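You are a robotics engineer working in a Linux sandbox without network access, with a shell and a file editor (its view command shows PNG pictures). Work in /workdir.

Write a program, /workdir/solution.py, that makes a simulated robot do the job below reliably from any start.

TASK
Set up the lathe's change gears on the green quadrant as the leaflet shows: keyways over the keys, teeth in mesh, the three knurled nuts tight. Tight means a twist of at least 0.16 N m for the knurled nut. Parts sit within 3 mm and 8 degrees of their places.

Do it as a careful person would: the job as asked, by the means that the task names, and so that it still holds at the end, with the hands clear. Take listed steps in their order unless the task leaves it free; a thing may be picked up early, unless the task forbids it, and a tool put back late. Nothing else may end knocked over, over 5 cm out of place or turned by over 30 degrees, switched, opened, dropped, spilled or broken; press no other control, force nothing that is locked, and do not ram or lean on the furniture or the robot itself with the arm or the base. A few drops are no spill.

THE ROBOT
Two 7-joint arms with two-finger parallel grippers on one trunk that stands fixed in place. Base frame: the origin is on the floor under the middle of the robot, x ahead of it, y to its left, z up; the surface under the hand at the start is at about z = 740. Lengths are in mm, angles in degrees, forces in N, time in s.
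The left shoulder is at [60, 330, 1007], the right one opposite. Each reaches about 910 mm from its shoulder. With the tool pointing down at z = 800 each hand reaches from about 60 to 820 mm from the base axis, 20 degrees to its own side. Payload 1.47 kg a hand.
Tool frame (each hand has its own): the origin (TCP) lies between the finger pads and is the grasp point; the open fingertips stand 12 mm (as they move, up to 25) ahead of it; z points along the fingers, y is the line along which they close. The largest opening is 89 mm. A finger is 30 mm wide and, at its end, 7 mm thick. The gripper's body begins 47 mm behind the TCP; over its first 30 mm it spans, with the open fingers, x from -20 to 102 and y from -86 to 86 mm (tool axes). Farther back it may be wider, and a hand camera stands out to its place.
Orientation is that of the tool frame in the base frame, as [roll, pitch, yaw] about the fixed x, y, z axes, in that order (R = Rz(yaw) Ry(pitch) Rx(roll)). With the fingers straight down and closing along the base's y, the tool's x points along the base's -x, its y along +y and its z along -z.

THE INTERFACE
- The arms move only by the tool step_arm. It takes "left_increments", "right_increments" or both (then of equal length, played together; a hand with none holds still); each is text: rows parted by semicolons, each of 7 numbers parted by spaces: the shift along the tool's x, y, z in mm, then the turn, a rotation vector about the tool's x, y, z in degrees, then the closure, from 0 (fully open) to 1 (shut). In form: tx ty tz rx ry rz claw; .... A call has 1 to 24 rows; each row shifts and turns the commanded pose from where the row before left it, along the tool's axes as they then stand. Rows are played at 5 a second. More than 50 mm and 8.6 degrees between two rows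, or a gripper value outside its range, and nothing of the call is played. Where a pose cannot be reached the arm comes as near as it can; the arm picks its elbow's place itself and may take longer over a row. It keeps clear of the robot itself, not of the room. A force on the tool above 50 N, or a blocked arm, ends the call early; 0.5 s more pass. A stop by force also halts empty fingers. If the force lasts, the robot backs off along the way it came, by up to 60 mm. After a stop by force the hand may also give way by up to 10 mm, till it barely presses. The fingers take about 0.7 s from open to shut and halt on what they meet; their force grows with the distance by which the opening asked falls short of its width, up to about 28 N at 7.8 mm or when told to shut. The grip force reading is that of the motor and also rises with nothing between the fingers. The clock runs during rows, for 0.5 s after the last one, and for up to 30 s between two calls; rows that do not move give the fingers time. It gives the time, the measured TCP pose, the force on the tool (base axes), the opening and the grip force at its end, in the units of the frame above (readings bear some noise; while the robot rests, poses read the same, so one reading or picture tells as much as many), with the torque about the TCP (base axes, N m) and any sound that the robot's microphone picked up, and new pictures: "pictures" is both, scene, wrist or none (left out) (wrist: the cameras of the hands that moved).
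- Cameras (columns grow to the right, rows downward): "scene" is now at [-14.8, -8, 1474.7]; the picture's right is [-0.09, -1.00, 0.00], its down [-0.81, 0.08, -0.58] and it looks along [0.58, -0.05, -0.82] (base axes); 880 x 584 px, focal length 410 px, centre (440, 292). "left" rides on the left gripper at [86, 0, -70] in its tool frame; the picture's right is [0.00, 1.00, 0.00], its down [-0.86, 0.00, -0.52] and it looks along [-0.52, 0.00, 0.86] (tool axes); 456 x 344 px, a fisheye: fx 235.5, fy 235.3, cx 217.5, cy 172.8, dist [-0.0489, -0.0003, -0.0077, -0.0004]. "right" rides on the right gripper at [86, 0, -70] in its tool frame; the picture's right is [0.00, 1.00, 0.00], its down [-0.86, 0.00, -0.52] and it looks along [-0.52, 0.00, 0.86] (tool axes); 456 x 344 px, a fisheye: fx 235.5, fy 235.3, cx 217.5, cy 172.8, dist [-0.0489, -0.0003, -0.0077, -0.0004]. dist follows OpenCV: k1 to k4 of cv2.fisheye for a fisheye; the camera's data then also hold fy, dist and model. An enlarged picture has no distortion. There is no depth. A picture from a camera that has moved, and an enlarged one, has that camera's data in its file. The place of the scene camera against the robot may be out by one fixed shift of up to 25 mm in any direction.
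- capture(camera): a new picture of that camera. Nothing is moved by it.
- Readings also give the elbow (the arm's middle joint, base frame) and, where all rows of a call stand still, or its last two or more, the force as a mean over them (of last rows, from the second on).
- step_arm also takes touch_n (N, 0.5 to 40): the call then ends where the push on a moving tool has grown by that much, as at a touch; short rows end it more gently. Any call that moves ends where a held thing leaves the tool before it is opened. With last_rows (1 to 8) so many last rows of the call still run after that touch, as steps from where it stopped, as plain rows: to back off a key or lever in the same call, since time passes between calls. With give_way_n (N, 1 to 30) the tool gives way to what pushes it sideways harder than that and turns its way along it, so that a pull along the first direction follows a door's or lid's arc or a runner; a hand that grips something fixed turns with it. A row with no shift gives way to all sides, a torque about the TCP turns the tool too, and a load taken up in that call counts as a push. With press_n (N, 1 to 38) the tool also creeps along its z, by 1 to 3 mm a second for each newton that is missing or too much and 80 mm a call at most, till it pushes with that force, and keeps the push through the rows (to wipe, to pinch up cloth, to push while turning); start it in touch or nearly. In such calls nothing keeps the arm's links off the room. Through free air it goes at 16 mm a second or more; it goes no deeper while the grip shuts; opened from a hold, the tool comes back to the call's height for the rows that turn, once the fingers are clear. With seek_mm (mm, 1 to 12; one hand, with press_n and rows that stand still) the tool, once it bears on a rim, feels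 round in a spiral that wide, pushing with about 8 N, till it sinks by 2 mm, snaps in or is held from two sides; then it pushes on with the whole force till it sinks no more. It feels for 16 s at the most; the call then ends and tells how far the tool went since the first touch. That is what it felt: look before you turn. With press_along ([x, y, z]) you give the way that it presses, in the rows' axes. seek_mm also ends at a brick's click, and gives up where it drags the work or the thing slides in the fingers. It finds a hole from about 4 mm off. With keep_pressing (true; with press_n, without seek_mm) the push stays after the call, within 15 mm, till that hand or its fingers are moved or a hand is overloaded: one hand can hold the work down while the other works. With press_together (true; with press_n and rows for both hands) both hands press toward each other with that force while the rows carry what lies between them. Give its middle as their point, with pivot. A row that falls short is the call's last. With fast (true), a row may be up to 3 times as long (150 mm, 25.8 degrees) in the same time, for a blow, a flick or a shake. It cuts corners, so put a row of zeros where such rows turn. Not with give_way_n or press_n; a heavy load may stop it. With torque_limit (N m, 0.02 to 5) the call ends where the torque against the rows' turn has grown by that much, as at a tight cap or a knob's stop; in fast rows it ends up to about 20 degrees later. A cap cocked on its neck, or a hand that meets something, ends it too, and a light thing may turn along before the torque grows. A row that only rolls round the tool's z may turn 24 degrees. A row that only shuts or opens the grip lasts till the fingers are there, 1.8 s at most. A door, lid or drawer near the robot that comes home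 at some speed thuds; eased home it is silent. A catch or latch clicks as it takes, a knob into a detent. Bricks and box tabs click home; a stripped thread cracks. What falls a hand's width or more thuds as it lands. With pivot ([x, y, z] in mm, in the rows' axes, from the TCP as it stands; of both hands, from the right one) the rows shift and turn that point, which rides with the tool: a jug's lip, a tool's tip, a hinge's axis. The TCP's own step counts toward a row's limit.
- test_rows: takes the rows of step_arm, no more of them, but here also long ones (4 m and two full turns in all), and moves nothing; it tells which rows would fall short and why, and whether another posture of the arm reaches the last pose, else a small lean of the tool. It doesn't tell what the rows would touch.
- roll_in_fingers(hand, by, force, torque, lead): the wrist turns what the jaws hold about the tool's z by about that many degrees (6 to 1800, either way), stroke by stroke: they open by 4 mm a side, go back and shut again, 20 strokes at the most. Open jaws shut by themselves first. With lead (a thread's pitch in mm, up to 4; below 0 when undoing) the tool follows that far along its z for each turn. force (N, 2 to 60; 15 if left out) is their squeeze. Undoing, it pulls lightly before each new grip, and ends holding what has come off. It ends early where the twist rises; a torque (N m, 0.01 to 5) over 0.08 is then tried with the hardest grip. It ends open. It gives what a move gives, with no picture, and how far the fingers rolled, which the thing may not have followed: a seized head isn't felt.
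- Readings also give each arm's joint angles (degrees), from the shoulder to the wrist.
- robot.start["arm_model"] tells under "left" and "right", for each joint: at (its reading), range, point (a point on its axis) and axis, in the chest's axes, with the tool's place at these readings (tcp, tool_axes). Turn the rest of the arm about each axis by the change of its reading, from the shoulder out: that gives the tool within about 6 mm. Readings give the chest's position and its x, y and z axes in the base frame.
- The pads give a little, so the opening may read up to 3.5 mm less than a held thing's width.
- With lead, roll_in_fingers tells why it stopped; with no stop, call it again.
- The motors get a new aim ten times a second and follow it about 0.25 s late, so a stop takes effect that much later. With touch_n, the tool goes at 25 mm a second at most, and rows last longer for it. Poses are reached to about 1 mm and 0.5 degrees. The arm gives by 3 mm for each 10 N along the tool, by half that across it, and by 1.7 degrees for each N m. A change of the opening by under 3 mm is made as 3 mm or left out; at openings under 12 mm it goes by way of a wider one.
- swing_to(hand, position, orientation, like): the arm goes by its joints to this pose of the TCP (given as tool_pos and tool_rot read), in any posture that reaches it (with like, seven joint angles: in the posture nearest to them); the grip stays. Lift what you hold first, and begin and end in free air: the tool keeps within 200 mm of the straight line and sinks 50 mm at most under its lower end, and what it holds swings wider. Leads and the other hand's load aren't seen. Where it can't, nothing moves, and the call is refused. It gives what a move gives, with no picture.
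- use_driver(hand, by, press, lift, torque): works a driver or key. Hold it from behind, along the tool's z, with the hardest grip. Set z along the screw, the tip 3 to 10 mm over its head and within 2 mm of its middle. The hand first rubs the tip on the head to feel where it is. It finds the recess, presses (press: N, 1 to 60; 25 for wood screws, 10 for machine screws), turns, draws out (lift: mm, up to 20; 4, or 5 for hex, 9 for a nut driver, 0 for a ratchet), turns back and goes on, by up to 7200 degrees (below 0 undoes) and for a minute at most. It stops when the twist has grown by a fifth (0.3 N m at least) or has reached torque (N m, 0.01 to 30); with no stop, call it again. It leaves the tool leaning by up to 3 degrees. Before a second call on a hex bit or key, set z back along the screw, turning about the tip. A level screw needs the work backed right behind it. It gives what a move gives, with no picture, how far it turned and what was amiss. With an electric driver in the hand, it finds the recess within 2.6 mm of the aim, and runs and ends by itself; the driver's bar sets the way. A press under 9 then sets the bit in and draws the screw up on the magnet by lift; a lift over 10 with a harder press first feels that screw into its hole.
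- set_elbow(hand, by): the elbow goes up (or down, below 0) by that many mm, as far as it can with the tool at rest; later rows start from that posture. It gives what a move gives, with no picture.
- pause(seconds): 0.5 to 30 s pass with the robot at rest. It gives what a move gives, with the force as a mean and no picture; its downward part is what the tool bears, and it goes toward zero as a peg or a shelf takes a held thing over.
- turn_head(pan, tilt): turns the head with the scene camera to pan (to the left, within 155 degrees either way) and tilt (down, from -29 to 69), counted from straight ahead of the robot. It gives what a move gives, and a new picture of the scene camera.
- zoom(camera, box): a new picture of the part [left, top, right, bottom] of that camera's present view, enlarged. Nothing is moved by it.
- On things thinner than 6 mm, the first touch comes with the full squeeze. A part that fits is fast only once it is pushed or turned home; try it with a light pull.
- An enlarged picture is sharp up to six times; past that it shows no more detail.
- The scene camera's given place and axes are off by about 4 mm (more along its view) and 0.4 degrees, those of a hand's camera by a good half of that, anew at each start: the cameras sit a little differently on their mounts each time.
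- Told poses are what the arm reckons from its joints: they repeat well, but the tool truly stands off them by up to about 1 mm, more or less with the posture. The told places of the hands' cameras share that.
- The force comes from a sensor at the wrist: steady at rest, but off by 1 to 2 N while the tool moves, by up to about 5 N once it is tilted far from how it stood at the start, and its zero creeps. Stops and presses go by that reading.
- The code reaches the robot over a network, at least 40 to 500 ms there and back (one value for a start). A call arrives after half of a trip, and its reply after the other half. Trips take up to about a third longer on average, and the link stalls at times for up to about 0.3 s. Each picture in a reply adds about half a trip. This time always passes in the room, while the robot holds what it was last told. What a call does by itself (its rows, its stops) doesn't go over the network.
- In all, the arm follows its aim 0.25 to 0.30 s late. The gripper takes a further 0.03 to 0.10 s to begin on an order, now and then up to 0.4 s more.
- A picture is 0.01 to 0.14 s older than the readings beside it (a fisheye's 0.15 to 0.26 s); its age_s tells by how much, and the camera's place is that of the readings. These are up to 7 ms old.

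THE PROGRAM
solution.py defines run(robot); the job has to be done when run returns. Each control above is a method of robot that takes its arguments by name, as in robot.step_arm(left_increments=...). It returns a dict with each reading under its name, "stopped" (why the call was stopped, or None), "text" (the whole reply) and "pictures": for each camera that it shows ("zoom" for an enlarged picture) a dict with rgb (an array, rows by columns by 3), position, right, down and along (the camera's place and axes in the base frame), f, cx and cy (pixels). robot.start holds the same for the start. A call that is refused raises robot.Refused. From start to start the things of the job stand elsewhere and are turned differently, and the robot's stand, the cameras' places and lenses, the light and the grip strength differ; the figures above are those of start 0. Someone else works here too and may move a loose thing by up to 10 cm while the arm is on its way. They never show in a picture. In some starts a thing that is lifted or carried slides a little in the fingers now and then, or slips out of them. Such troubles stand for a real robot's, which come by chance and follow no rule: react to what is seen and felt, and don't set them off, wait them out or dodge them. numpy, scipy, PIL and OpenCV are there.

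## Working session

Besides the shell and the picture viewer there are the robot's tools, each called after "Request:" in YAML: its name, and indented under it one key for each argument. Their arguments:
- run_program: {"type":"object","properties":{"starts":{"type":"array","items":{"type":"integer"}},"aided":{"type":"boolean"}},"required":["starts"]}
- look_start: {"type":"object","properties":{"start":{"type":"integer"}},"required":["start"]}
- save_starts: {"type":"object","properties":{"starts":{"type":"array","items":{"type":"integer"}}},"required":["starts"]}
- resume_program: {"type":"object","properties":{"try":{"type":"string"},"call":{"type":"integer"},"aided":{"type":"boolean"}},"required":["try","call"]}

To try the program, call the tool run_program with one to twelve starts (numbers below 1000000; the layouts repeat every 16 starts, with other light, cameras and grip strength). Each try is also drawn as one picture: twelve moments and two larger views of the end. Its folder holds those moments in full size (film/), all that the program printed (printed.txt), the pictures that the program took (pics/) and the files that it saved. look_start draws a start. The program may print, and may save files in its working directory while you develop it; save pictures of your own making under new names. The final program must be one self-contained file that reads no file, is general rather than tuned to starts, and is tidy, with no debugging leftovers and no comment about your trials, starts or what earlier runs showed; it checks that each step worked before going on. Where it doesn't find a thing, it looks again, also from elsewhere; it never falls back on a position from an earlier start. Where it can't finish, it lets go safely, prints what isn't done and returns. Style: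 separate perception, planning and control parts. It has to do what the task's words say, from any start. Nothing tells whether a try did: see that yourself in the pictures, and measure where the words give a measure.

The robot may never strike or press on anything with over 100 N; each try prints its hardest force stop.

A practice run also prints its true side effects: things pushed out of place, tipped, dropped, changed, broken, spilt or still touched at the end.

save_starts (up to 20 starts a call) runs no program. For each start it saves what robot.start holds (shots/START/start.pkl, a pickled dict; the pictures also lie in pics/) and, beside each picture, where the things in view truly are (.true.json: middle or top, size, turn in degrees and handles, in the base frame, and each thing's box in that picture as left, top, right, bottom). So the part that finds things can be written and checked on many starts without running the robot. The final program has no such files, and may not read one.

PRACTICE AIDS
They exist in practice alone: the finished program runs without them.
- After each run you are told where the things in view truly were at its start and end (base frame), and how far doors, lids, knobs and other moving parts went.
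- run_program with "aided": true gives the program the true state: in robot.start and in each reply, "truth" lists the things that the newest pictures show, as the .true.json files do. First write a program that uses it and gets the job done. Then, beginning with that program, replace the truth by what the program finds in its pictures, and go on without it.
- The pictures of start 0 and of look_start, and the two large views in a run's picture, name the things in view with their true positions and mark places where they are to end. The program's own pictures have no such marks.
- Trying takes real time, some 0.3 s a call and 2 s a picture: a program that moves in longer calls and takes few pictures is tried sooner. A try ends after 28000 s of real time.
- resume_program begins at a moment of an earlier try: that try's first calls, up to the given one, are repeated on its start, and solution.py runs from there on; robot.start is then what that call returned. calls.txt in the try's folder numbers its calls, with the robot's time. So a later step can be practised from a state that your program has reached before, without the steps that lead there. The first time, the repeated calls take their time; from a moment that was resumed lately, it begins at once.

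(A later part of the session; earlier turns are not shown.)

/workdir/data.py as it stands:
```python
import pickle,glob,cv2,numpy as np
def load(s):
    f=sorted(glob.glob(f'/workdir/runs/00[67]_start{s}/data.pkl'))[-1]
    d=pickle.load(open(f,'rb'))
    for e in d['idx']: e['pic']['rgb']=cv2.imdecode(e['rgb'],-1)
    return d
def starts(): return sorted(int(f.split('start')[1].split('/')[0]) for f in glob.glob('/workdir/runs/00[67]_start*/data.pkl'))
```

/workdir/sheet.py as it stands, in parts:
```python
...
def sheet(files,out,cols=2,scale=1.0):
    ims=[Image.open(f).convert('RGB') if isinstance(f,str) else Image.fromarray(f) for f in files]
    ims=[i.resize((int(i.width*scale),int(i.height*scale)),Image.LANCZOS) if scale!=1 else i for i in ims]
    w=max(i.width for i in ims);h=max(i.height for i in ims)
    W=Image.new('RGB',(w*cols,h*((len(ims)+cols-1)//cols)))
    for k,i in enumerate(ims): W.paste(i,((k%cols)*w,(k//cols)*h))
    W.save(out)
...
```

```bash
cd /workdir; ls; wc -l src/*.py dev.py shapes0.py t2.py data.py; cat src/a_head.py src/c_geometry.py src/d_fit.py
```

```text
__pycache__
collect1.py
data.py
dev.py
my
pics
pk.py
runs
shapes0.py
sheet.py
shots
solution.py
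src
start0
t1.py
t2.py
   13 src/a_head.py
   87 src/c_geometry.py
  240 src/d_fit.py
   95 dev.py
   42 shapes0.py
   21 t2.py
    7 data.py
  505 total
"""Sets up the lathe's change gears on the quadrant, as the leaflet shows.

The file has five parts: the kit and the robot (measures), geometry, perception, planning and control.
Lengths are in mm, angles in degrees, forces in N; places are in the robot's base frame.
"""
import math
from dataclasses import dataclass, field

import cv2
import numpy as np
from scipy import ndimage, optimize
from scipy.spatial.transform import Rotation


# ======================================================================================================
# Geometry
# ======================================================================================================

X, Y, Z = np.eye(3)


def unit(v):
    return v / (np.linalg.norm(v, axis=-1, keepdims=True) + 1e-12)


def wrap(angle, period=360.0):
    return (angle + period / 2) % period - period / 2


def turn(axis, angle):
    """The rotation by an angle about a unit axis."""
    a = math.radians(angle)
    k = np.array([[0, -axis[2], axis[1]], [axis[2], 0, -axis[0]], [-axis[1], axis[0], 0]])
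    return np.eye(3) + math.sin(a) * k + (1 - math.cos(a)) * k @ k


def turn_vector(rot):
    return Rotation.from_matrix(rot).as_rotvec(degrees=True)


def turn_by(vector):
    return Rotation.from_rotvec(vector, degrees=True).as_matrix()


def turn_onto(a, b):
    """The shortest rotation that takes the unit vector a to b."""
    axis = np.cross(a, b)
    if np.linalg.norm(axis) < 1e-9:
        axis = np.cross(a, X if abs(a[0]) < 0.9 else Y)
    return turn(unit(axis), angle_between(a, b))


def angle_between(a, b):
    return math.degrees(math.acos(np.clip(a @ b, -1, 1)))


def bearing(v):
    return math.degrees(math.atan2(v[1], v[0]))


def level(angle):
    """The level unit vector of that bearing."""
    return turn(Z, angle)[:, 0]


@dataclass
class Pose:
    p: np.ndarray
    R: np.ndarray = field(default_factory=lambda: np.eye(3))

    def __matmul__(self, other):
        return Pose(self.p + self.R @ other.p, self.R @ other.R)

    def inverse(self):
        return Pose(-self.R.T @ self.p, self.R.T)

    def apply(self, points):
        return np.asarray(points, float) @ self.R.T + self.p

    def local(self, points):
        return (np.asarray(points, float) - self.p) @ self.R

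    def shifted(self, by):
        return Pose(self.p + by, self.R)

    def turned(self, rot, about):
        return Pose(about + rot @ (self.p - about), rot @ self.R)

    @property
    def axis(self):
        return self.R[:, 2]

    @property
    def tilt(self):
        return angle_between(self.axis, Z)

    @property
    def heading(self):
        """The bearing of the x axis: of a part's key or keyway, or of a hand's camera."""
        return bearing(turn_onto(self.axis, math.copysign(1, self.axis[2]) * Z) @ self.R[:, 0])

# ======================================================================================================
# Perception: pictures, shapes, and the fit of a shape to the edges in pictures
# ======================================================================================================

class View:
    """A picture without distortion, and the place of its camera (x right, y down, z along the view)."""

    def __init__(self, rgb, camera, f, centre, screens=()):
        self.rgb, self.camera, self.f, self.centre = rgb, camera, f, np.array(centre, float)
        self.screens = list(screens)  # (pose, half sizes) of boxes that hide what is behind them
        self.smooth = cv2.GaussianBlur(np.sqrt(rgb.astype(np.float32) + 8), (0, 0), 1.0)
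        self.fields = {}

    @classmethod
    def of(cls, picture, camera=None, screens=()):
        return cls(picture["rgb"], camera or told_camera(picture), picture["f"],
                   (picture["cx"] - 0.5, picture["cy"] - 0.5), screens)

    def project(self, points):
        q = self.camera.local(points)
        return self.centre + self.f * q[..., :2] / np.maximum(q[..., 2:], 1.0)

    def on_plane(self, pixels, z):
        """Where the rays through these pixels meet the level plane at height z."""
        q = (np.asarray(pixels, float) - self.centre) / self.f
        rays = np.concatenate([q, np.ones_like(q[..., :1])], -1) @ self.camera.R.T
        return self.camera.p + rays * ((z - self.camera.p[2]) / rays[..., 2:])

    def scale(self, point):
        """Pixels to the millimetre at that point."""
        return self.f / self.camera.local(point)[2]

    def inside(self, pixels, margin=2):
        height, width = self.rgb.shape[:2]
        return np.all((pixels > margin) & (pixels < [width - 1 - margin, height - 1 - margin]), -1)

    def sample(self, pixels, image=None):
        pixels = np.asarray(pixels, np.float32)
        return cv2.remap(self.rgb if image is None else image, pixels[..., 0], pixels[..., 1],
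                         cv2.INTER_LINEAR, borderMode=cv2.BORDER_REPLICATE)

    def edge_field(self, shrink):
        """The shrunken picture's edges as complex numbers: twice their direction, and a size of 0 to 1."""
        if shrink not in self.fields:
            small = cv2.resize(self.smooth, None, fx=1 / shrink, fy=1 / shrink, interpolation=cv2.INTER_AREA)
            small = cv2.GaussianBlur(small, (0, 0), 0.6)
            g = (cv2.Sobel(small, -1, 1, 0) + 1j * cv2.Sobel(small, -1, 0, 1)) / 8
            power = (abs(g) ** 2).sum(2)
            around = cv2.GaussianBlur(power, (0, 0), 2.0)
            self.fields[shrink] = ((g * g).sum(2) / (power + 0.5 * around + EDGE_FLOOR ** 2)).astype(np.complex64)
        return self.fields[shrink]


EDGE_FLOOR = 0.2  # the colour slope (roots of grey values a pixel) that counts as half an edge


def told_camera(picture):
    axes = np.array([picture["right"], picture["down"], picture["along"]], float).T
    return Pose(np.array(picture["position"], float), Rotation.from_matrix(axes).as_matrix())


def slab(start, ray, low, high):
    """The stretch of each ray that lies between two planes."""
    ray = np.where(abs(ray) < 1e-9, 1e-9, ray)
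    a, b = (low - start) / ray, (high - start) / ray
    return np.minimum(a, b), np.maximum(a, b)


def tube(start, ray, radius):
    """The stretch of each ray that lies within a radius of the z axis."""
    a = (ray[:, :2] ** 2).sum(1) + 1e-12
    b = (start[:, :2] * ray[:, :2]).sum(1) / a
    square = b * b - ((start[:, :2] ** 2).sum(1) - radius ** 2) / a
    half = np.sign(square) * np.sqrt(abs(square))
    return -b - half, -b + half


def behind_box(points, eye, centre, half):
    near, far = slab(points - centre, eye - points, -half, half)
    return np.maximum(near.max(1), 0) < np.minimum(far.min(1), 1)


class Shape:
    """A turned part about its z axis, foot at z = 0, key or keyway toward +x.

    solids: (outer radius, bore radius, bottom, top); rings: (radius, height) of its circular edges;
    lines: the ends of its straight edges; blocks: (centre, half sizes) of what stands out from it.
    """
    SPACING, SKIN = 0.9, 0.2

    def __init__(self, solids, rings, lines=(), blocks=(), smooth=True):
        self.solids, self.smooth = solids, smooth
        self.blocks = [(np.array(c, float), np.array(h, float)) for c, h in blocks]
        self.height = max(s[3] for s in solids)
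        self.radius = max([s[0] for s in solids] + [math.hypot(*end[:2]) for line in lines for end in line])
        self.middle = Z * self.height / 2
        points, tangents, round_ = [], [], []
        for radius, z in rings:
            a = np.linspace(0, 2 * math.pi, int(2 * math.pi * radius / self.SPACING), endpoint=False)
            points += list(np.c_[radius * np.cos(a), radius * np.sin(a), 0 * a + z])
            tangents += list(np.c_[-np.sin(a), np.cos(a), 0 * a])
            round_ += [True] * len(a)
        for a, b in np.array(lines, float).reshape(-1, 2, 3):
            n = max(3, int(np.linalg.norm(b - a) / self.SPACING))
            points += list(a + np.outer((np.arange(n) + 0.5) / n, b - a))
            tangents += [unit(b - a)] * n
            round_ += [False] * n
        self.points, self.tangents, self.round = np.array(points), np.array(tangents), np.array(round_)

    def limbs(self, eye):
        """Points on the outlines of the part's cylinders, as seen from the eye."""
        points, distance, toward = [np.zeros((0, 3))], math.hypot(*eye[:2]), math.atan2(eye[1], eye[0])
        for radius, _, bottom, top in self.solids if self.smooth else ():
            if distance > 1.5 * radius:
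                z = np.arange(bottom + 0.4, top, self.SPACING / max(0.3, distance / np.linalg.norm(eye)))
                for a in toward + math.acos(radius / distance) * np.array([1, -1]):
                    points.append(np.c_[0 * z + radius * math.cos(a), 0 * z + radius * math.sin(a), z])
        return np.concatenate(points)

    def hides(self, points, eye):
        """Which of these points the part hides from the eye (both in the part's own frame)."""
        rays, hidden = eye - points, np.zeros(len(points), bool)
        for radius, bore, bottom, top in self.solids:
            z0, z1 = slab(points[:, 2], rays[:, 2], bottom + self.SKIN, top - self.SKIN)
            r0, r1 = tube(points, rays, radius - self.SKIN)
            h0, h1 = tube(points, rays, bore + self.SKIN)
            near, far = np.maximum(np.maximum(z0, r0), 0), np.minimum(z1, r1)
            hidden |= (near < far) & ~((h0 <= near) & (far <= h1))
        for centre, half in self.blocks:
            hidden |= behind_box(points, eye, centre, half - self.SKIN)
        return hidden

    def edges(self, pose, view, which="all", others=()):
        """The edges that the view shows: their points, pixels, and normals in the picture."""
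        eye = pose.local(view.camera.p)
        keep = {"all": slice(None), "round": self.round, "lines": ~self.round}[which]
        limbs = self.limbs(eye) if which != "lines" else np.zeros((0, 3))
        points = np.concatenate([self.points[keep], limbs])
        tangents = np.concatenate([self.tangents[keep], np.tile(Z, (len(limbs), 1))])
        seen = ~self.hides(points, eye) & (abs((tangents * unit(eye - points)).sum(1)) < 0.97)
        points, tangents = pose.apply(points[seen]), tangents[seen] @ pose.R.T
        pixels = view.project(points)
        seen = view.inside(pixels)
        for box, half in view.screens:
            seen &= ~behind_box(box.local(points), box.local(view.camera.p), 0, half)
        for shape, at in others:
            seen &= ~shape.hides(at.local(points), at.local(view.camera.p))
        along = unit(view.project(points + 0.1 * tangents) - pixels)
        return points[seen], pixels[seen], np.c_[-along[:, 1], along[:, 0]][seen]


def feel_edges(view, pixels, normals, spread):
    """For each edge point: how far along its normal the picture's edge lies, how sure that is, how well it fits."""
    reach = int(min(3 * spread, 24)) + 2
    steps = np.arange(-reach - 1, reach + 2, dtype=np.float32)
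    line = pixels[:, None] + steps[:, None] * normals[:, None]
    side = 1.5 * np.c_[normals[:, 1], -normals[:, 0]][:, None]
    left, middle, right = (view.sample(line + k * side, view.smooth) for k in (-1, 0, 1))
    colours = (left + middle + right) / 3
    across = (((colours[:, 2:] - colours[:, :-2]) / 2) ** 2).sum(2)
    along = (((right - left)[:, 1:-1] / 3) ** 2).sum(2)
    slope = np.sqrt(across)
    a, b, c = slope[:, :-2], slope[:, 1:-1], slope[:, 2:]
    peak = (b > a) & (b >= c)
    offsets = steps[2:-2] + np.where(peak, 0.5 * (a - c) / np.minimum(a - 2 * b + c, -1e-6), 0)
    strength = peak * (across / (across + 6 * along + EDGE_FLOOR ** 2))[:, 1:-1]
    weights = strength * np.exp(-0.5 * (offsets / spread) ** 2)
    total = weights.sum(1)
    return (weights * offsets).sum(1) / (total + 1e-9), total / (total + 0.25), weights.max(1)


@dataclass
class Fit:
    pose: Pose
    quality: float   # the share of the shape's edges that the pictures show
    evidence: float  # edges shown less edges missed: for choosing between poses


def assess(shape, pose, views, which="all", others=(), tolerance=0.25):
    marks = [np.zeros(0)]
    for view in views:
        _, pixels, normals = shape.edges(pose, view, which, others)
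        if len(pixels):
            marks.append(feel_edges(view, pixels, normals, max(tolerance * view.scale(pose.p), 0.8))[2])
    marks = np.concatenate(marks)
    return Fit(pose, marks.mean() if len(marks) else 0.0, (marks - 0.3).sum() / len(views))


def refine(shape, pose, views, play=(9, 9, 9, 30, 30, 30), which="all", others=(), start=0.8, prior=None):
    """Draws the shape onto the pictures' edges. play: how far off the prior pose may be, in mm and degrees."""
    prior, stiffness = prior or pose, 1 / np.array(play, float) ** 2
    for spread in np.geomspace(start, 0.16, 9):
        middle = pose.apply(shape.middle)
        off = np.r_[middle - prior.apply(shape.middle), turn_vector(pose.R @ prior.R.T)]
        lhs, rhs = np.diag(stiffness), -stiffness * off
        for view in views:
            points, pixels, normals = shape.edges(pose, view, which, others)
            if len(points) < 4:
                continue
            scale = view.scale(middle)
            offsets, sure, _ = feel_edges(view, pixels, normals, max(spread * scale, 0.8))
            q = view.camera.local(points)
            slopes = np.c_[normals, -(normals * q[:, :2]).sum(1) / q[:, 2]] * (view.f / q[:, 2:]) @ view.camera.R.T
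            rows = np.c_[slopes, np.radians(np.cross(points - middle, slopes))]
            weights = sure / (0.5 * scale) ** 2
            lhs, rhs = lhs + rows.T @ (rows * weights[:, None]), rhs + rows.T @ (weights * offsets)
        step = np.linalg.solve(lhs, rhs)
        pose = pose.turned(turn_by(step[3:]), middle).shifted(step[:3])
    return assess(shape, pose, views, which, others)


def search(shape, poses, view, reach, which="round", keep=5, grain=0.5):
    """Slides each pose over the picture by up to reach mm; gives the best few, moved at their own height."""
    shrink = round(max(1.0, view.scale(poses[0].p) * grain), 1)
    field_ = view.edge_field(shrink)
    span = int(reach * view.scale(poses[0].p) / shrink) + 1
    windows = np.lib.stride_tricks.sliding_window_view(np.pad(field_, span + 1), (2 * span + 1, 2 * span + 1))
    found = []
    for pose in poses:
        _, pixels, normals = shape.edges(pose, view, which)
        if len(pixels) < 10:
            continue
        u, v = np.rint((pixels + 0.5) / shrink - 0.5).astype(int).T + 1
        wanted = ((normals[:, 0] - 1j * normals[:, 1]) ** 2).astype(np.complex64)
        scores = np.tensordot(wanted, windows[v, u], 1).real / len(u) ** 0.75
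        row, column = np.unravel_index(scores.argmax(), scores.shape)
        middle = pose.apply(shape.middle)
        moved = view.on_plane(view.project(middle) + shrink * np.array([column - span, row - span]), middle[2])
        found.append((scores.max(), pose.shifted(moved - middle)))
    return [pose for _, pose in sorted(found, key=lambda f: -f[0])[:keep]]


def spin(shape, pose, views, angles, others=(), tolerance=0.3):
    """Turns the shape about its own axis to where its straight edges fit best; gives that pose and its lead."""
    poses = [Pose(pose.p, pose.R @ turn(Z, a)) for a in angles]
    scores = np.array([assess(shape, p, views, "lines", others, tolerance).evidence for p in poses])
    best = scores.argmax()
    rest = scores[abs(wrap(np.array(angles) - angles[best])) > 20]
    return poses[best], scores[best] - (rest.max() if len(rest) else 0.0)
```

```bash
cd /workdir; cat dev.py shapes0.py t2.py data.py
```

```text
import numpy as np, math, pickle, os, time
from scipy.spatial.transform import Rotation as Ro
def R_of(rpy): return Ro.from_euler('xyz',rpy,degrees=True).as_matrix()
def down(yaw=0,tilt=0):
    return Ro.from_euler('z',yaw,degrees=True).as_matrix()@np.diag([-1.,1,-1])@Ro.from_euler('y',tilt,degrees=True).as_matrix()
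def project(pic,P):
    P=np.asarray(P,float); d=P-pic['position']
    x,y,z=d@pic['right'],d@pic['down'],d@pic['along']
    if pic.get('model')=='fisheye':
        r=np.hypot(x,y)+1e-9; t=np.arctan2(r,z); k=pic['dist']
        td=t*(1+k[0]*t**2+k[1]*t**4+k[2]*t**6+k[3]*t**8)
        return np.stack([pic['cx']+pic['f']*td*x/r,pic['cy']+pic['fy']*td*y/r],-1)
    return np.stack([pic['cx']+pic['f']*x/z,pic['cy']+pic['f']*y/z],-1)
class D:
    def __init__(s,robot):
        s.r=robot; s.last=robot.start; s.claw={'left':0,'right':0}; s.cam=dict(robot.start['pictures']); s.n=0
        s.mount={}
        for h in ('left','right'):
            p,R=s.pose(h); c=robot.start['pictures'].get(h)
            if c is not None: s.mount[h]=(R.T@(c['position']-p),[R.T@c[k] for k in('right','down','along')],c)
    def call(s,name,**k):
        r=getattr(s.r,name)(**k)
        if 'left_tool_pos' in r: s.last=r
        if r.get('stopped'): print('  STOPPED',name,r['stopped'])
        return r
    def pose(s,h): return np.array(s.last[h+'_tool_pos']),R_of(s.last[h+'_tool_rot'])
    def rows(s,h,p,R,step=40,rstep=8,claw=None):
        p0,R0=s.pose(h)
        if claw is not None: s.claw[h]=claw
        if R is None: R=R0
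        rv=Ro.from_matrix(R0.T@R).as_rotvec(degrees=True); p=np.asarray(p,float)
        n=max(1,int(math.ceil(max(np.linalg.norm(p-p0)/step,np.linalg.norm(rv)/rstep))))
        out=[]
        for i in range(n):
            Ri=R0@Ro.from_rotvec(rv*i/n,degrees=True).as_matrix()
            out.append(list(Ri.T@(p-p0)/n)+list(rv/n)+[s.claw[h]])
        return out
    def play(s,h,rows,**k):
        for i in range(0,len(rows),24):
            r=s.call('step_arm',**{h+'_increments':';'.join(' '.join('%.4f'%v for v in x) for x in rows[i:i+24])},**k)
            if r['stopped']: break
        return r
    def move(s,h,p,R=None,step=40,rstep=8,claw=None,**k): return s.play(h,s.rows(h,p,R,step,rstep,claw),**k)
    def grip(s,h,c):
        s.claw[h]=c; return s.play(h,[[0]*6+[c]])
    def wcam(s,h):
        p,R=s.pose(h); t,ax,c=s.mount[h]; c=dict(c); c['position']=p+R@t
        for k,a in zip(('right','down','along'),ax): c[k]=R@a
        return c
    def zoom(s,h,P,w=76,name=None):
        u=project(s.wcam(h),P); hh=w*344/456
        r=s.call('zoom',camera=h,box=[float(u[0]-w/2),float(u[1]-hh/2),float(u[0]+w/2),float(u[1]+hh/2)])
        z=r['pictures']['zoom']; s.keep(z,name,h); return z
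    def keep(s,z,name,h):
        s.n+=1
        if name: pickle.dump(dict(pic=z,pose=s.pose(h),width=s.last[h+'_grip_width'],truth=s.last.get('truth')),open(name+'.pkl','wb'))
    def st(s,h,tag=''):
        l=s.last; print(tag,'t',l['time'],l[h+'_tool_pos'],l[h+'_tool_rot'],'F',l[h+'_wrist_force'],'M',l[h+'_moment'],'w',l[h+'_grip_width'],l[h+'_grasp_force'])
    def jt(s,h): print('   joints',s.last[h+'_joint angles'],'elbow',s.last[h+'_elbow'])

def rotm(a,t):
    K=np.array([[0,-a[2],a[1]],[a[2],0,-a[0]],[-a[1],a[0],0]]); return np.eye(3)+math.sin(t)*K+(1-math.cos(t))*K@K
class Kin:
    def __init__(s,start,h):
        m=start['arm_model'][h]; s.h=h; s.q0=np.array(m['at']); s.rng=np.array(m['range']); c=np.array(start['chest position'])
        s.pt=np.array(m['point'])+c; s.ax=np.array(m['axis']); s.ax/=np.linalg.norm(s.ax,axis=1)[:,None]
        s.tcp=np.array(m['tcp'])+c; s.R0=Ro.from_matrix(np.array(m['tool_axes']).T).as_matrix()
    def fk(s,q):
        R=np.eye(3); t=np.zeros(3); P=[];A=[]
        for i in range(7):
            P.append(R@s.pt[i]+t); A.append(R@s.ax[i])
            Ri=rotm(s.ax[i],math.radians(q[i]-s.q0[i])); t=t+R@(s.pt[i]-Ri@s.pt[i]); R=R@Ri
        return R@s.tcp+t,R@s.R0,np.array(P),np.array(A)
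    def ik(s,p,R,j3=0):
        p=np.asarray(p,float); F=p-247*R[:,2]-s.pt[0]; az=math.degrees(math.atan2(F[1],F[0]))
        q=np.array([az*s.ax[0][2],10,j3,100,0,70,0.])
        _,Rq,_,A=s.fk(q); q[6]=math.degrees(math.atan2(np.cross(Rq[:,0],R[:,0])@A[6],Rq[:,0]@R[:,0]))
        free=[0,1,3,4,5,6]
        for it in range(40):
            pq,Rq,P,A=s.fk(q); e=np.r_[p-pq,200*Ro.from_matrix(R@Rq.T).as_rotvec()]
            if np.linalg.norm(e)<0.3: break
            J=np.r_[np.cross(A,pq-P).T,200*A.T][:,free]
            dq=np.degrees(np.linalg.solve(J.T@J+25*np.eye(6),J.T@e)); q[free]+=dq/max(1,np.abs(dq).max()/20)
        q[6]=(q[6]+180)%360-180
        return q,np.linalg.norm(e)
def rpy(R): return [float(v) for v in Ro.from_matrix(R).as_euler('xyz',degrees=True)]
def swing(d,h,p,R):
    k=Kin(d.r.start,h) if not hasattr(d,'kin') else d.kin[h]
    q,e=k.ik(p,R); t=d.last['time']; t0=time.time()
    try:
        r=d.call('swing_to',hand=h,position=[float(v) for v in p],orientation=rpy(R),like=[float(v) for v in q])
    except Exception as ex:
        print('  refused',ex,q.round(),e); return None
    print('  swing',np.round(p),'want',q.round(),'%.1f'%e,'got',d.last[h+'_joint angles'],'dt %.1f real %.1f'%(d.last['time']-t,time.time()-t0))
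    return r
import sys
exec(open('/workdir/src/a_head.py').read()); exec(open('/workdir/src/c_geometry.py').read()); exec(open('/workdir/src/d_fit.py').read())
def mirrored(lines): return [[(x,s*y,z) for x,y,z in l] for l in lines for s in (1,-1)]
DIM=dict(
 bush=dict(rf=11,hf=2.6,cf=0.4,rb=8,ct=0.7,cz=0.9,ri=5.2,rib=6.0,kr=10,kw=2,kt=22.5,ks=19.5,kn=0.4),
 nut=dict(r=12.45,rb=9.2,hb=5,ri=4.6,rib=4.6,cb=0.4),
 collar=dict(r=13,c=0.5,ri=8.15,ci=0.9,kw=2.3,kr=10.5),
 gear=dict(root=-2.7,tip=2,w0=1.5,w1=0.2,z0=1.0,z1=0.3,ri=8.15,ci=0.9,kw=2.3,kr=10.5),
 stud=dict(rt=3,rs=4,hc=1.5,sh=9,r=5,cs=0.6))
def make(kind,d=None,N=16):
    d=type('D',(),d or DIM[kind])
    if kind=='bush':
        return Shape([(d.rf,d.ri,0,d.hf),(d.rb,d.ri,d.hf,24-d.cz),(d.rb-d.ct,d.ri,24-d.cz,24)],
          [(d.rf,d.cf),(d.rf,d.hf),(d.rb,d.hf),(d.rb,24-d.cz),(d.rb-d.ct,24),(d.ri,24),(d.rib,0)],
          mirrored([[(d.kr,d.kw,d.hf),(d.kr,d.kw,d.ks)],[(7.75,d.kw,d.hf),(7.75,d.kw,d.ks)],[(d.kr,d.kw,d.ks),(d.kr,d.kn,d.kt)],[(7.75,d.kw,d.ks),(d.kr,d.kw,d.ks)],[(8,d.kn,d.kt),(d.kr,d.kn,d.kt)]]),
          [((8.8,0,11),(1.2,2,8.5))])
    if kind=='nut':
        return Shape([(d.rb,d.ri,0,d.hb),(d.r,d.ri,d.hb,15)],[(d.r,15),(d.ri,15),(d.r,d.hb),(d.rb,d.hb),(d.rb,d.cb),(d.rib,0)])
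    if kind in('collar','gear'):
        kl=[l for z in(0,10) for l in mirrored([[(8.6,d.kw,z),(d.kr,d.kw,z)],[(d.kr,0,z),(d.kr,d.kw,z)]])]
        bore=[(d.ri+d.ci,10),(d.ri,10-d.ci),(d.ri+d.ci,0),(d.ri,d.ci)]
    if kind=='collar':
        return Shape([(d.r,d.ri+d.ci,0,10),(d.r-1,d.ri,d.ci,10-d.ci)],bore+[(d.r-d.c,10),(d.r,10-d.c),(d.r,d.c)],kl)
    if kind=='gear':
        tooth=np.array(mirrored([[(N+d.root,d.w0,z+s*d.z0),(N+d.tip,d.w1,z+s*d.z1)] for z,s in((0,1),(10,-1))]))
        return Shape([(N+.5,d.ri,1.2,8.8),(N+d.root-.5,d.ri+d.ci,0,10)],bore,kl+[l for k in range(N) for l in tooth@turn(Z,360*k/N).T],smooth=False)
    if kind=='stud':
        return Shape([(d.r,0,0,34-d.sh-d.cs),(d.rs,0,34-d.sh,34-d.hc),(d.rt,0,33.9,34)],[(d.rt,34),(d.r,34-d.sh-d.cs),(d.rs,34-d.sh)])
def draw(shape,pose,view,which='all',im=None,k=2,col=(255,0,255)):
    if im is None: im=cv2.resize(view.rgb,None,fx=k,fy=k,interpolation=cv2.INTER_CUBIC)
    for u in shape.edges(pose,view,which)[1]: cv2.circle(im,tuple(np.rint((u+.5)*k-.5).astype(int)),1,col,-1)
    return im
def crop(im,view,P,half,k=2,size=300):
    u=(view.project(P)*k).astype(int); h=int(half*view.scale(P)*k)
    im=cv2.copyMakeBorder(im,h,h,h,h,0); return cv2.resize(im[u[1]:u[1]+2*h,u[0]:u[0]+2*h],(size,size),interpolation=cv2.INTER_AREA)
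def sphere(step=11):
    out=[]
    for t in np.linspace(0,180,int(180/step)+1):
        n=max(1,int(360*math.sin(math.radians(t))/step))
        out+=[turn(Z,360*k/n)@turn(Y,t) for k in range(n)]
    return out
KIND={'keyed bush':('bush',0),'knurled nut':('nut',0),'small steel gear':('gear',16),'large iron gear':('gear',27),'white nylon gear':('gear',20),'blue nylon gear':('gear',24),'spacer collar':('collar',0)}
from shapes0 import *
from data import *
from sheet import sheet
import time
res=[];ims=[]
for s in starts():
    d=load(s); P=[e for e in d['idx'] if e['tag']=='part']
    for a,b in zip(P[::2],P[1::2]):
        t=a['thing']; kind,N=KIND[t['name']]; sh=make(kind,N=N); V=[View.of(a['pic']),View.of(b['pic'])]; c=np.array(t['centre']); t0=time.time()
        if kind=='gear':
            cand=search(sh,[Pose(c-sh.middle,turn(Z,180+k)) for k in (0,)],V[0],8,'all')
            fits=[refine(sh,p,V,start=1.2) for p in cand]
        else:
            cand=search(sh,[Pose(c-R@sh.middle,R) for R in sphere()],V[0],8,keep=6)
            fits=[refine(sh,refine(sh,p,V[:1],(9,9,3,30,30,30),which='round').pose,V,which='round',start=1.5) for p in cand]
        f=max(fits,key=lambda f:f.evidence); pose=f.pose; lead=0
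        if kind=='bush':
            pose,lead=spin(sh,pose,V,np.arange(0,360,3.)); f=refine(sh,pose,V,start=0.3); pose=f.pose
        print(s,kind,N or '',(pose.apply(sh.middle)-c).round(1),'tilt %.1f/%d'%(pose.tilt,t['tilt']),'q %.2f ev %.0f'%(f.quality,f.evidence),('yaw %.1f lead %.1f'%(wrap(pose.heading+90-t['yaw']),lead) if kind!='nut' and t['tilt']<5 else ''),'%.1fs'%(time.time()-t0))
        res.append((s,kind,N,t,pose,f.quality,a['n'],b['n']))
pickle.dump(res,open('my/fits.pkl','wb'))
import pickle,glob,cv2,numpy as np
def load(s):
    f=sorted(glob.glob(f'/workdir/runs/00[67]_start{s}/data.pkl'))[-1]
    d=pickle.load(open(f,'rb'))
    for e in d['idx']: e['pic']['rgb']=cv2.imdecode(e['rgb'],-1)
    return d
def starts(): return sorted(int(f.split('start')[1].split('/')[0]) for f in glob.glob('/workdir/runs/00[67]_start*/data.pkl'))
```

View /workdir/start0/pics/000_scene.png

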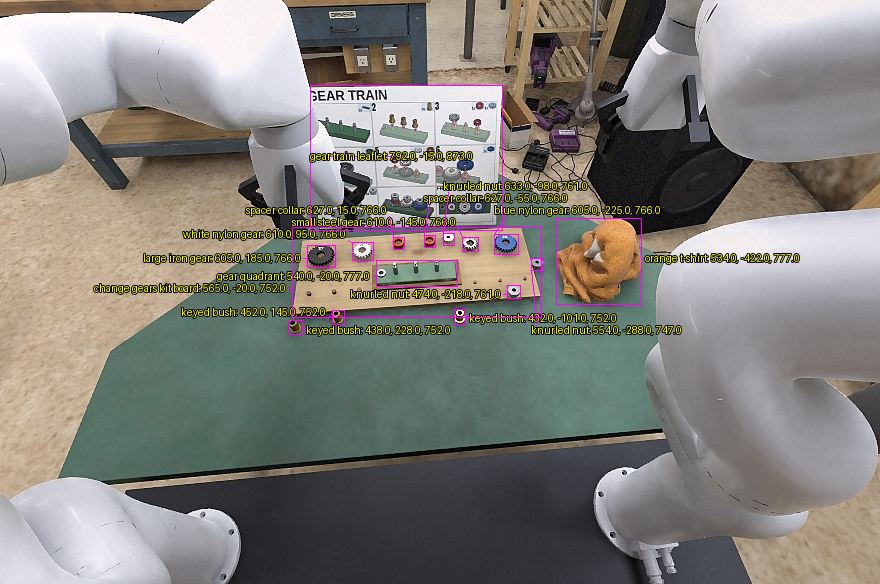

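```bash
cd /workdir; ls my runs runs/003_start0 | head -120; cat sheet.py; cat collect1.py
```

```text
my:
a.png
b.png
fits.pkl
sheet0.png
sheet1.png
sheet2.png
sheet3.png

runs:
002_start3
003_start0
004_start3
005_start3
006_start16
006_start18
006_start19
006_start21
006_start23
006_start24
006_start25
006_start26
006_start28
006_start29
006_start30
006_start31
007_start18
007_start19
007_start23
007_start28
007_start29
007_start31

runs/003_start0:
bush_side.pkl
bush_top.pkl
calls.txt
col_side.pkl
col_top.pkl
film
film.png
g16_side.pkl
g16_top.pkl
g20_side.pkl
g20_top.pkl
g24_side.pkl
g24_top.pkl
nut_side.pkl
nut_top.pkl
pics
printed.txt
q0.pkl
q1.pkl
room_l.pkl
room_r.pkl
solution.py
w0.pkl
import sys
from PIL import Image
def sheet(files,out,cols=2,scale=1.0):
    ims=[Image.open(f).convert('RGB') if isinstance(f,str) else Image.fromarray(f) for f in files]
    ims=[i.resize((int(i.width*scale),int(i.height*scale)),Image.LANCZOS) if scale!=1 else i for i in ims]
    w=max(i.width for i in ims);h=max(i.height for i in ims)
    W=Image.new('RGB',(w*cols,h*((len(ims)+cols-1)//cols)))
    for k,i in enumerate(ims): W.paste(i,((k%cols)*w,(k//cols)*h))
    W.save(out)
if __name__=='__main__':
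    sheet(sys.argv[4:],sys.argv[1],int(sys.argv[2]),float(sys.argv[3]))
import sys; sys.path.insert(0,'/workdir')
from dev import *
import json
def run(robot):
    sys.stdout=open('log.txt','w')
    d=D(robot); idx=[]; truth=list(robot.start['truth']); K={h:Kin(robot.start,h) for h in('left','right')}
    def sw(h,p,R):
        r=swing(d,h,p,R)
        if r: d.play(h,[[0]*7])
        return r
    def note(tag,h,z,**k):
        idx.append(dict(tag=tag,hand=h,pic={a:b for a,b in z.items() if a!='rgb'},pose=d.pose(h),n=len(idx),rgb=z['rgb'],**k))
    def park(h): sw(h,[400,370 if h=='left' else -370,1060],down(90 if h=='left' else -90))
    park('left'); park('right')
    r=d.call('turn_head',pan=-3,tilt=52); sc=r['pictures']['scene']; note('scene','right',sc); truth=r['truth']+[t for t in truth if t['name']=='gear quadrant']
    q=np.array([t for t in truth if t['name']=='gear quadrant'][0]['centre'])
    for dx in (-95,125):
        for dy in (-260,-20,220):
            pts=[[q[0]+dx+a,q[1]+dy+b,750] for a in(-130,130) for b in(-140,140)]
            u=project(sc,pts); b=[*u.min(0),*u.max(0)]
            r=d.call('zoom',camera='scene',box=[float(v) for v in b]); note('tile','right',r['pictures']['zoom'])
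    def ok(h,p,R):
        qq,e=K[h].ik(p,R); return e<1 and abs(qq[6])<170 and qq[3]>33
    for h in ('left','right'):
        for yaw,off,z in ((0,[20,0],845),(90,[20,0],845),(-90,[20,0],845),(0,[20,0],950)) if h=='right' else ((0,[0,0],845),(90,[20,30],845),(-90,[20,-30],845),(0,[0,0],950)):
            R=down(yaw); p=np.array([q[0],q[1],z])-R@[off[0],off[1],0]
            if not ok(h,p,R): print('skip',h,yaw); continue
            if sw(h,p,R): note('studs',h,d.zoom(h,[q[0],q[1],790],w=210 if z<900 else 130))
        for t in truth:
            if t['name'] not in('keyed bush','knurled nut') and not (t['name'].endswith('gear') and robot.start['time']==0 and q[1]==-20): continue
            c=np.array(t['centre'])
            if (c[1]>q[1]/2)!=(h=='left'): continue
            for side in (-35,35):
                done=False
                for back,tilt in ((-10,0),(30,0),(40,-12),(60,-20)):
                    for yaw in (0,40,90) if h=='left' else (0,-40,-90):
                        R=down(yaw,tilt); p=np.array([c[0]-back,c[1],845])+R@[0,side,0]
                        if not done and ok(h,p,R) and sw(h,p,R):
                            done=True; note('part',h,d.zoom(h,c,w=90 if t['size'][0]<30 else 120),thing=t)
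        park(h)
    import cv2
    for e in idx: e['rgb']=cv2.imencode('.png',e['rgb'])[1]
    pickle.dump(dict(idx=idx,truth=truth,start={k:v for k,v in robot.start.items() if k!='pictures'}),open('data.pkl','wb'))
```

```bash
cd /workdir; python -c "
import pickle
from sheet import sheet
L=[pickle.load(open('runs/003_start0/%s.pkl'%n,'rb'))['pic']['rgb'] for n in 'bush_side bush_top col_side g16_side g20_top nut_side nut_top q0 q1'.split()]
sheet(L,'my/a.png',3,0.9)
"; cat shots/0/*scene.true.json | head -c 1500; python - <<'E'
import pickle
s=pickle.load(open('/workdir/shots/0/start.pkl','rb'))
print(s['text'][:1500])
E
```

```text
time: 0.0
left_tool_pos: [446.9, 120.8, 1021.2]
left_tool_rot: [180.0, 0.0, 180.0]
left_wrist_force: [0.0, 0.0, 0.0]
left_moment: [0.0, 0.0, 0.0]
left_grip_width: 88.7
left_grasp_force: 0.0
left_joint angles: [41.9, -7.6, -12.7, 116.0, -1.8, 71.4, -150.1]
left_elbow: [77.2, 329.9, 1304.0]
right_tool_pos: [502.1, -364.5, 1078.1]
right_tool_rot: [180.0, 0.0, 180.0]
right_wrist_force: [0.0, 0.0, 0.0]
right_moment: [0.0, 0.0, 0.0]
right_grip_width: 88.7
right_grasp_force: 0.1
right_joint angles: [-87.3, -25.5, 67.3, 105.2, 23.5, 85.6, 155.9]
right_elbow: [103.0, -220.0, 1280.0]
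chest position: [0.0, -0.1, 1006.7]
chest axes: [[1.0, -0.0002, 0.0], [0.0002, 1.0, 0.0], [0.0, 0.0, 1.0]]
head pan, tilt: [-5.3, 54.6]cat: 'shots/0/*scene.true.json': No such file or directory
```

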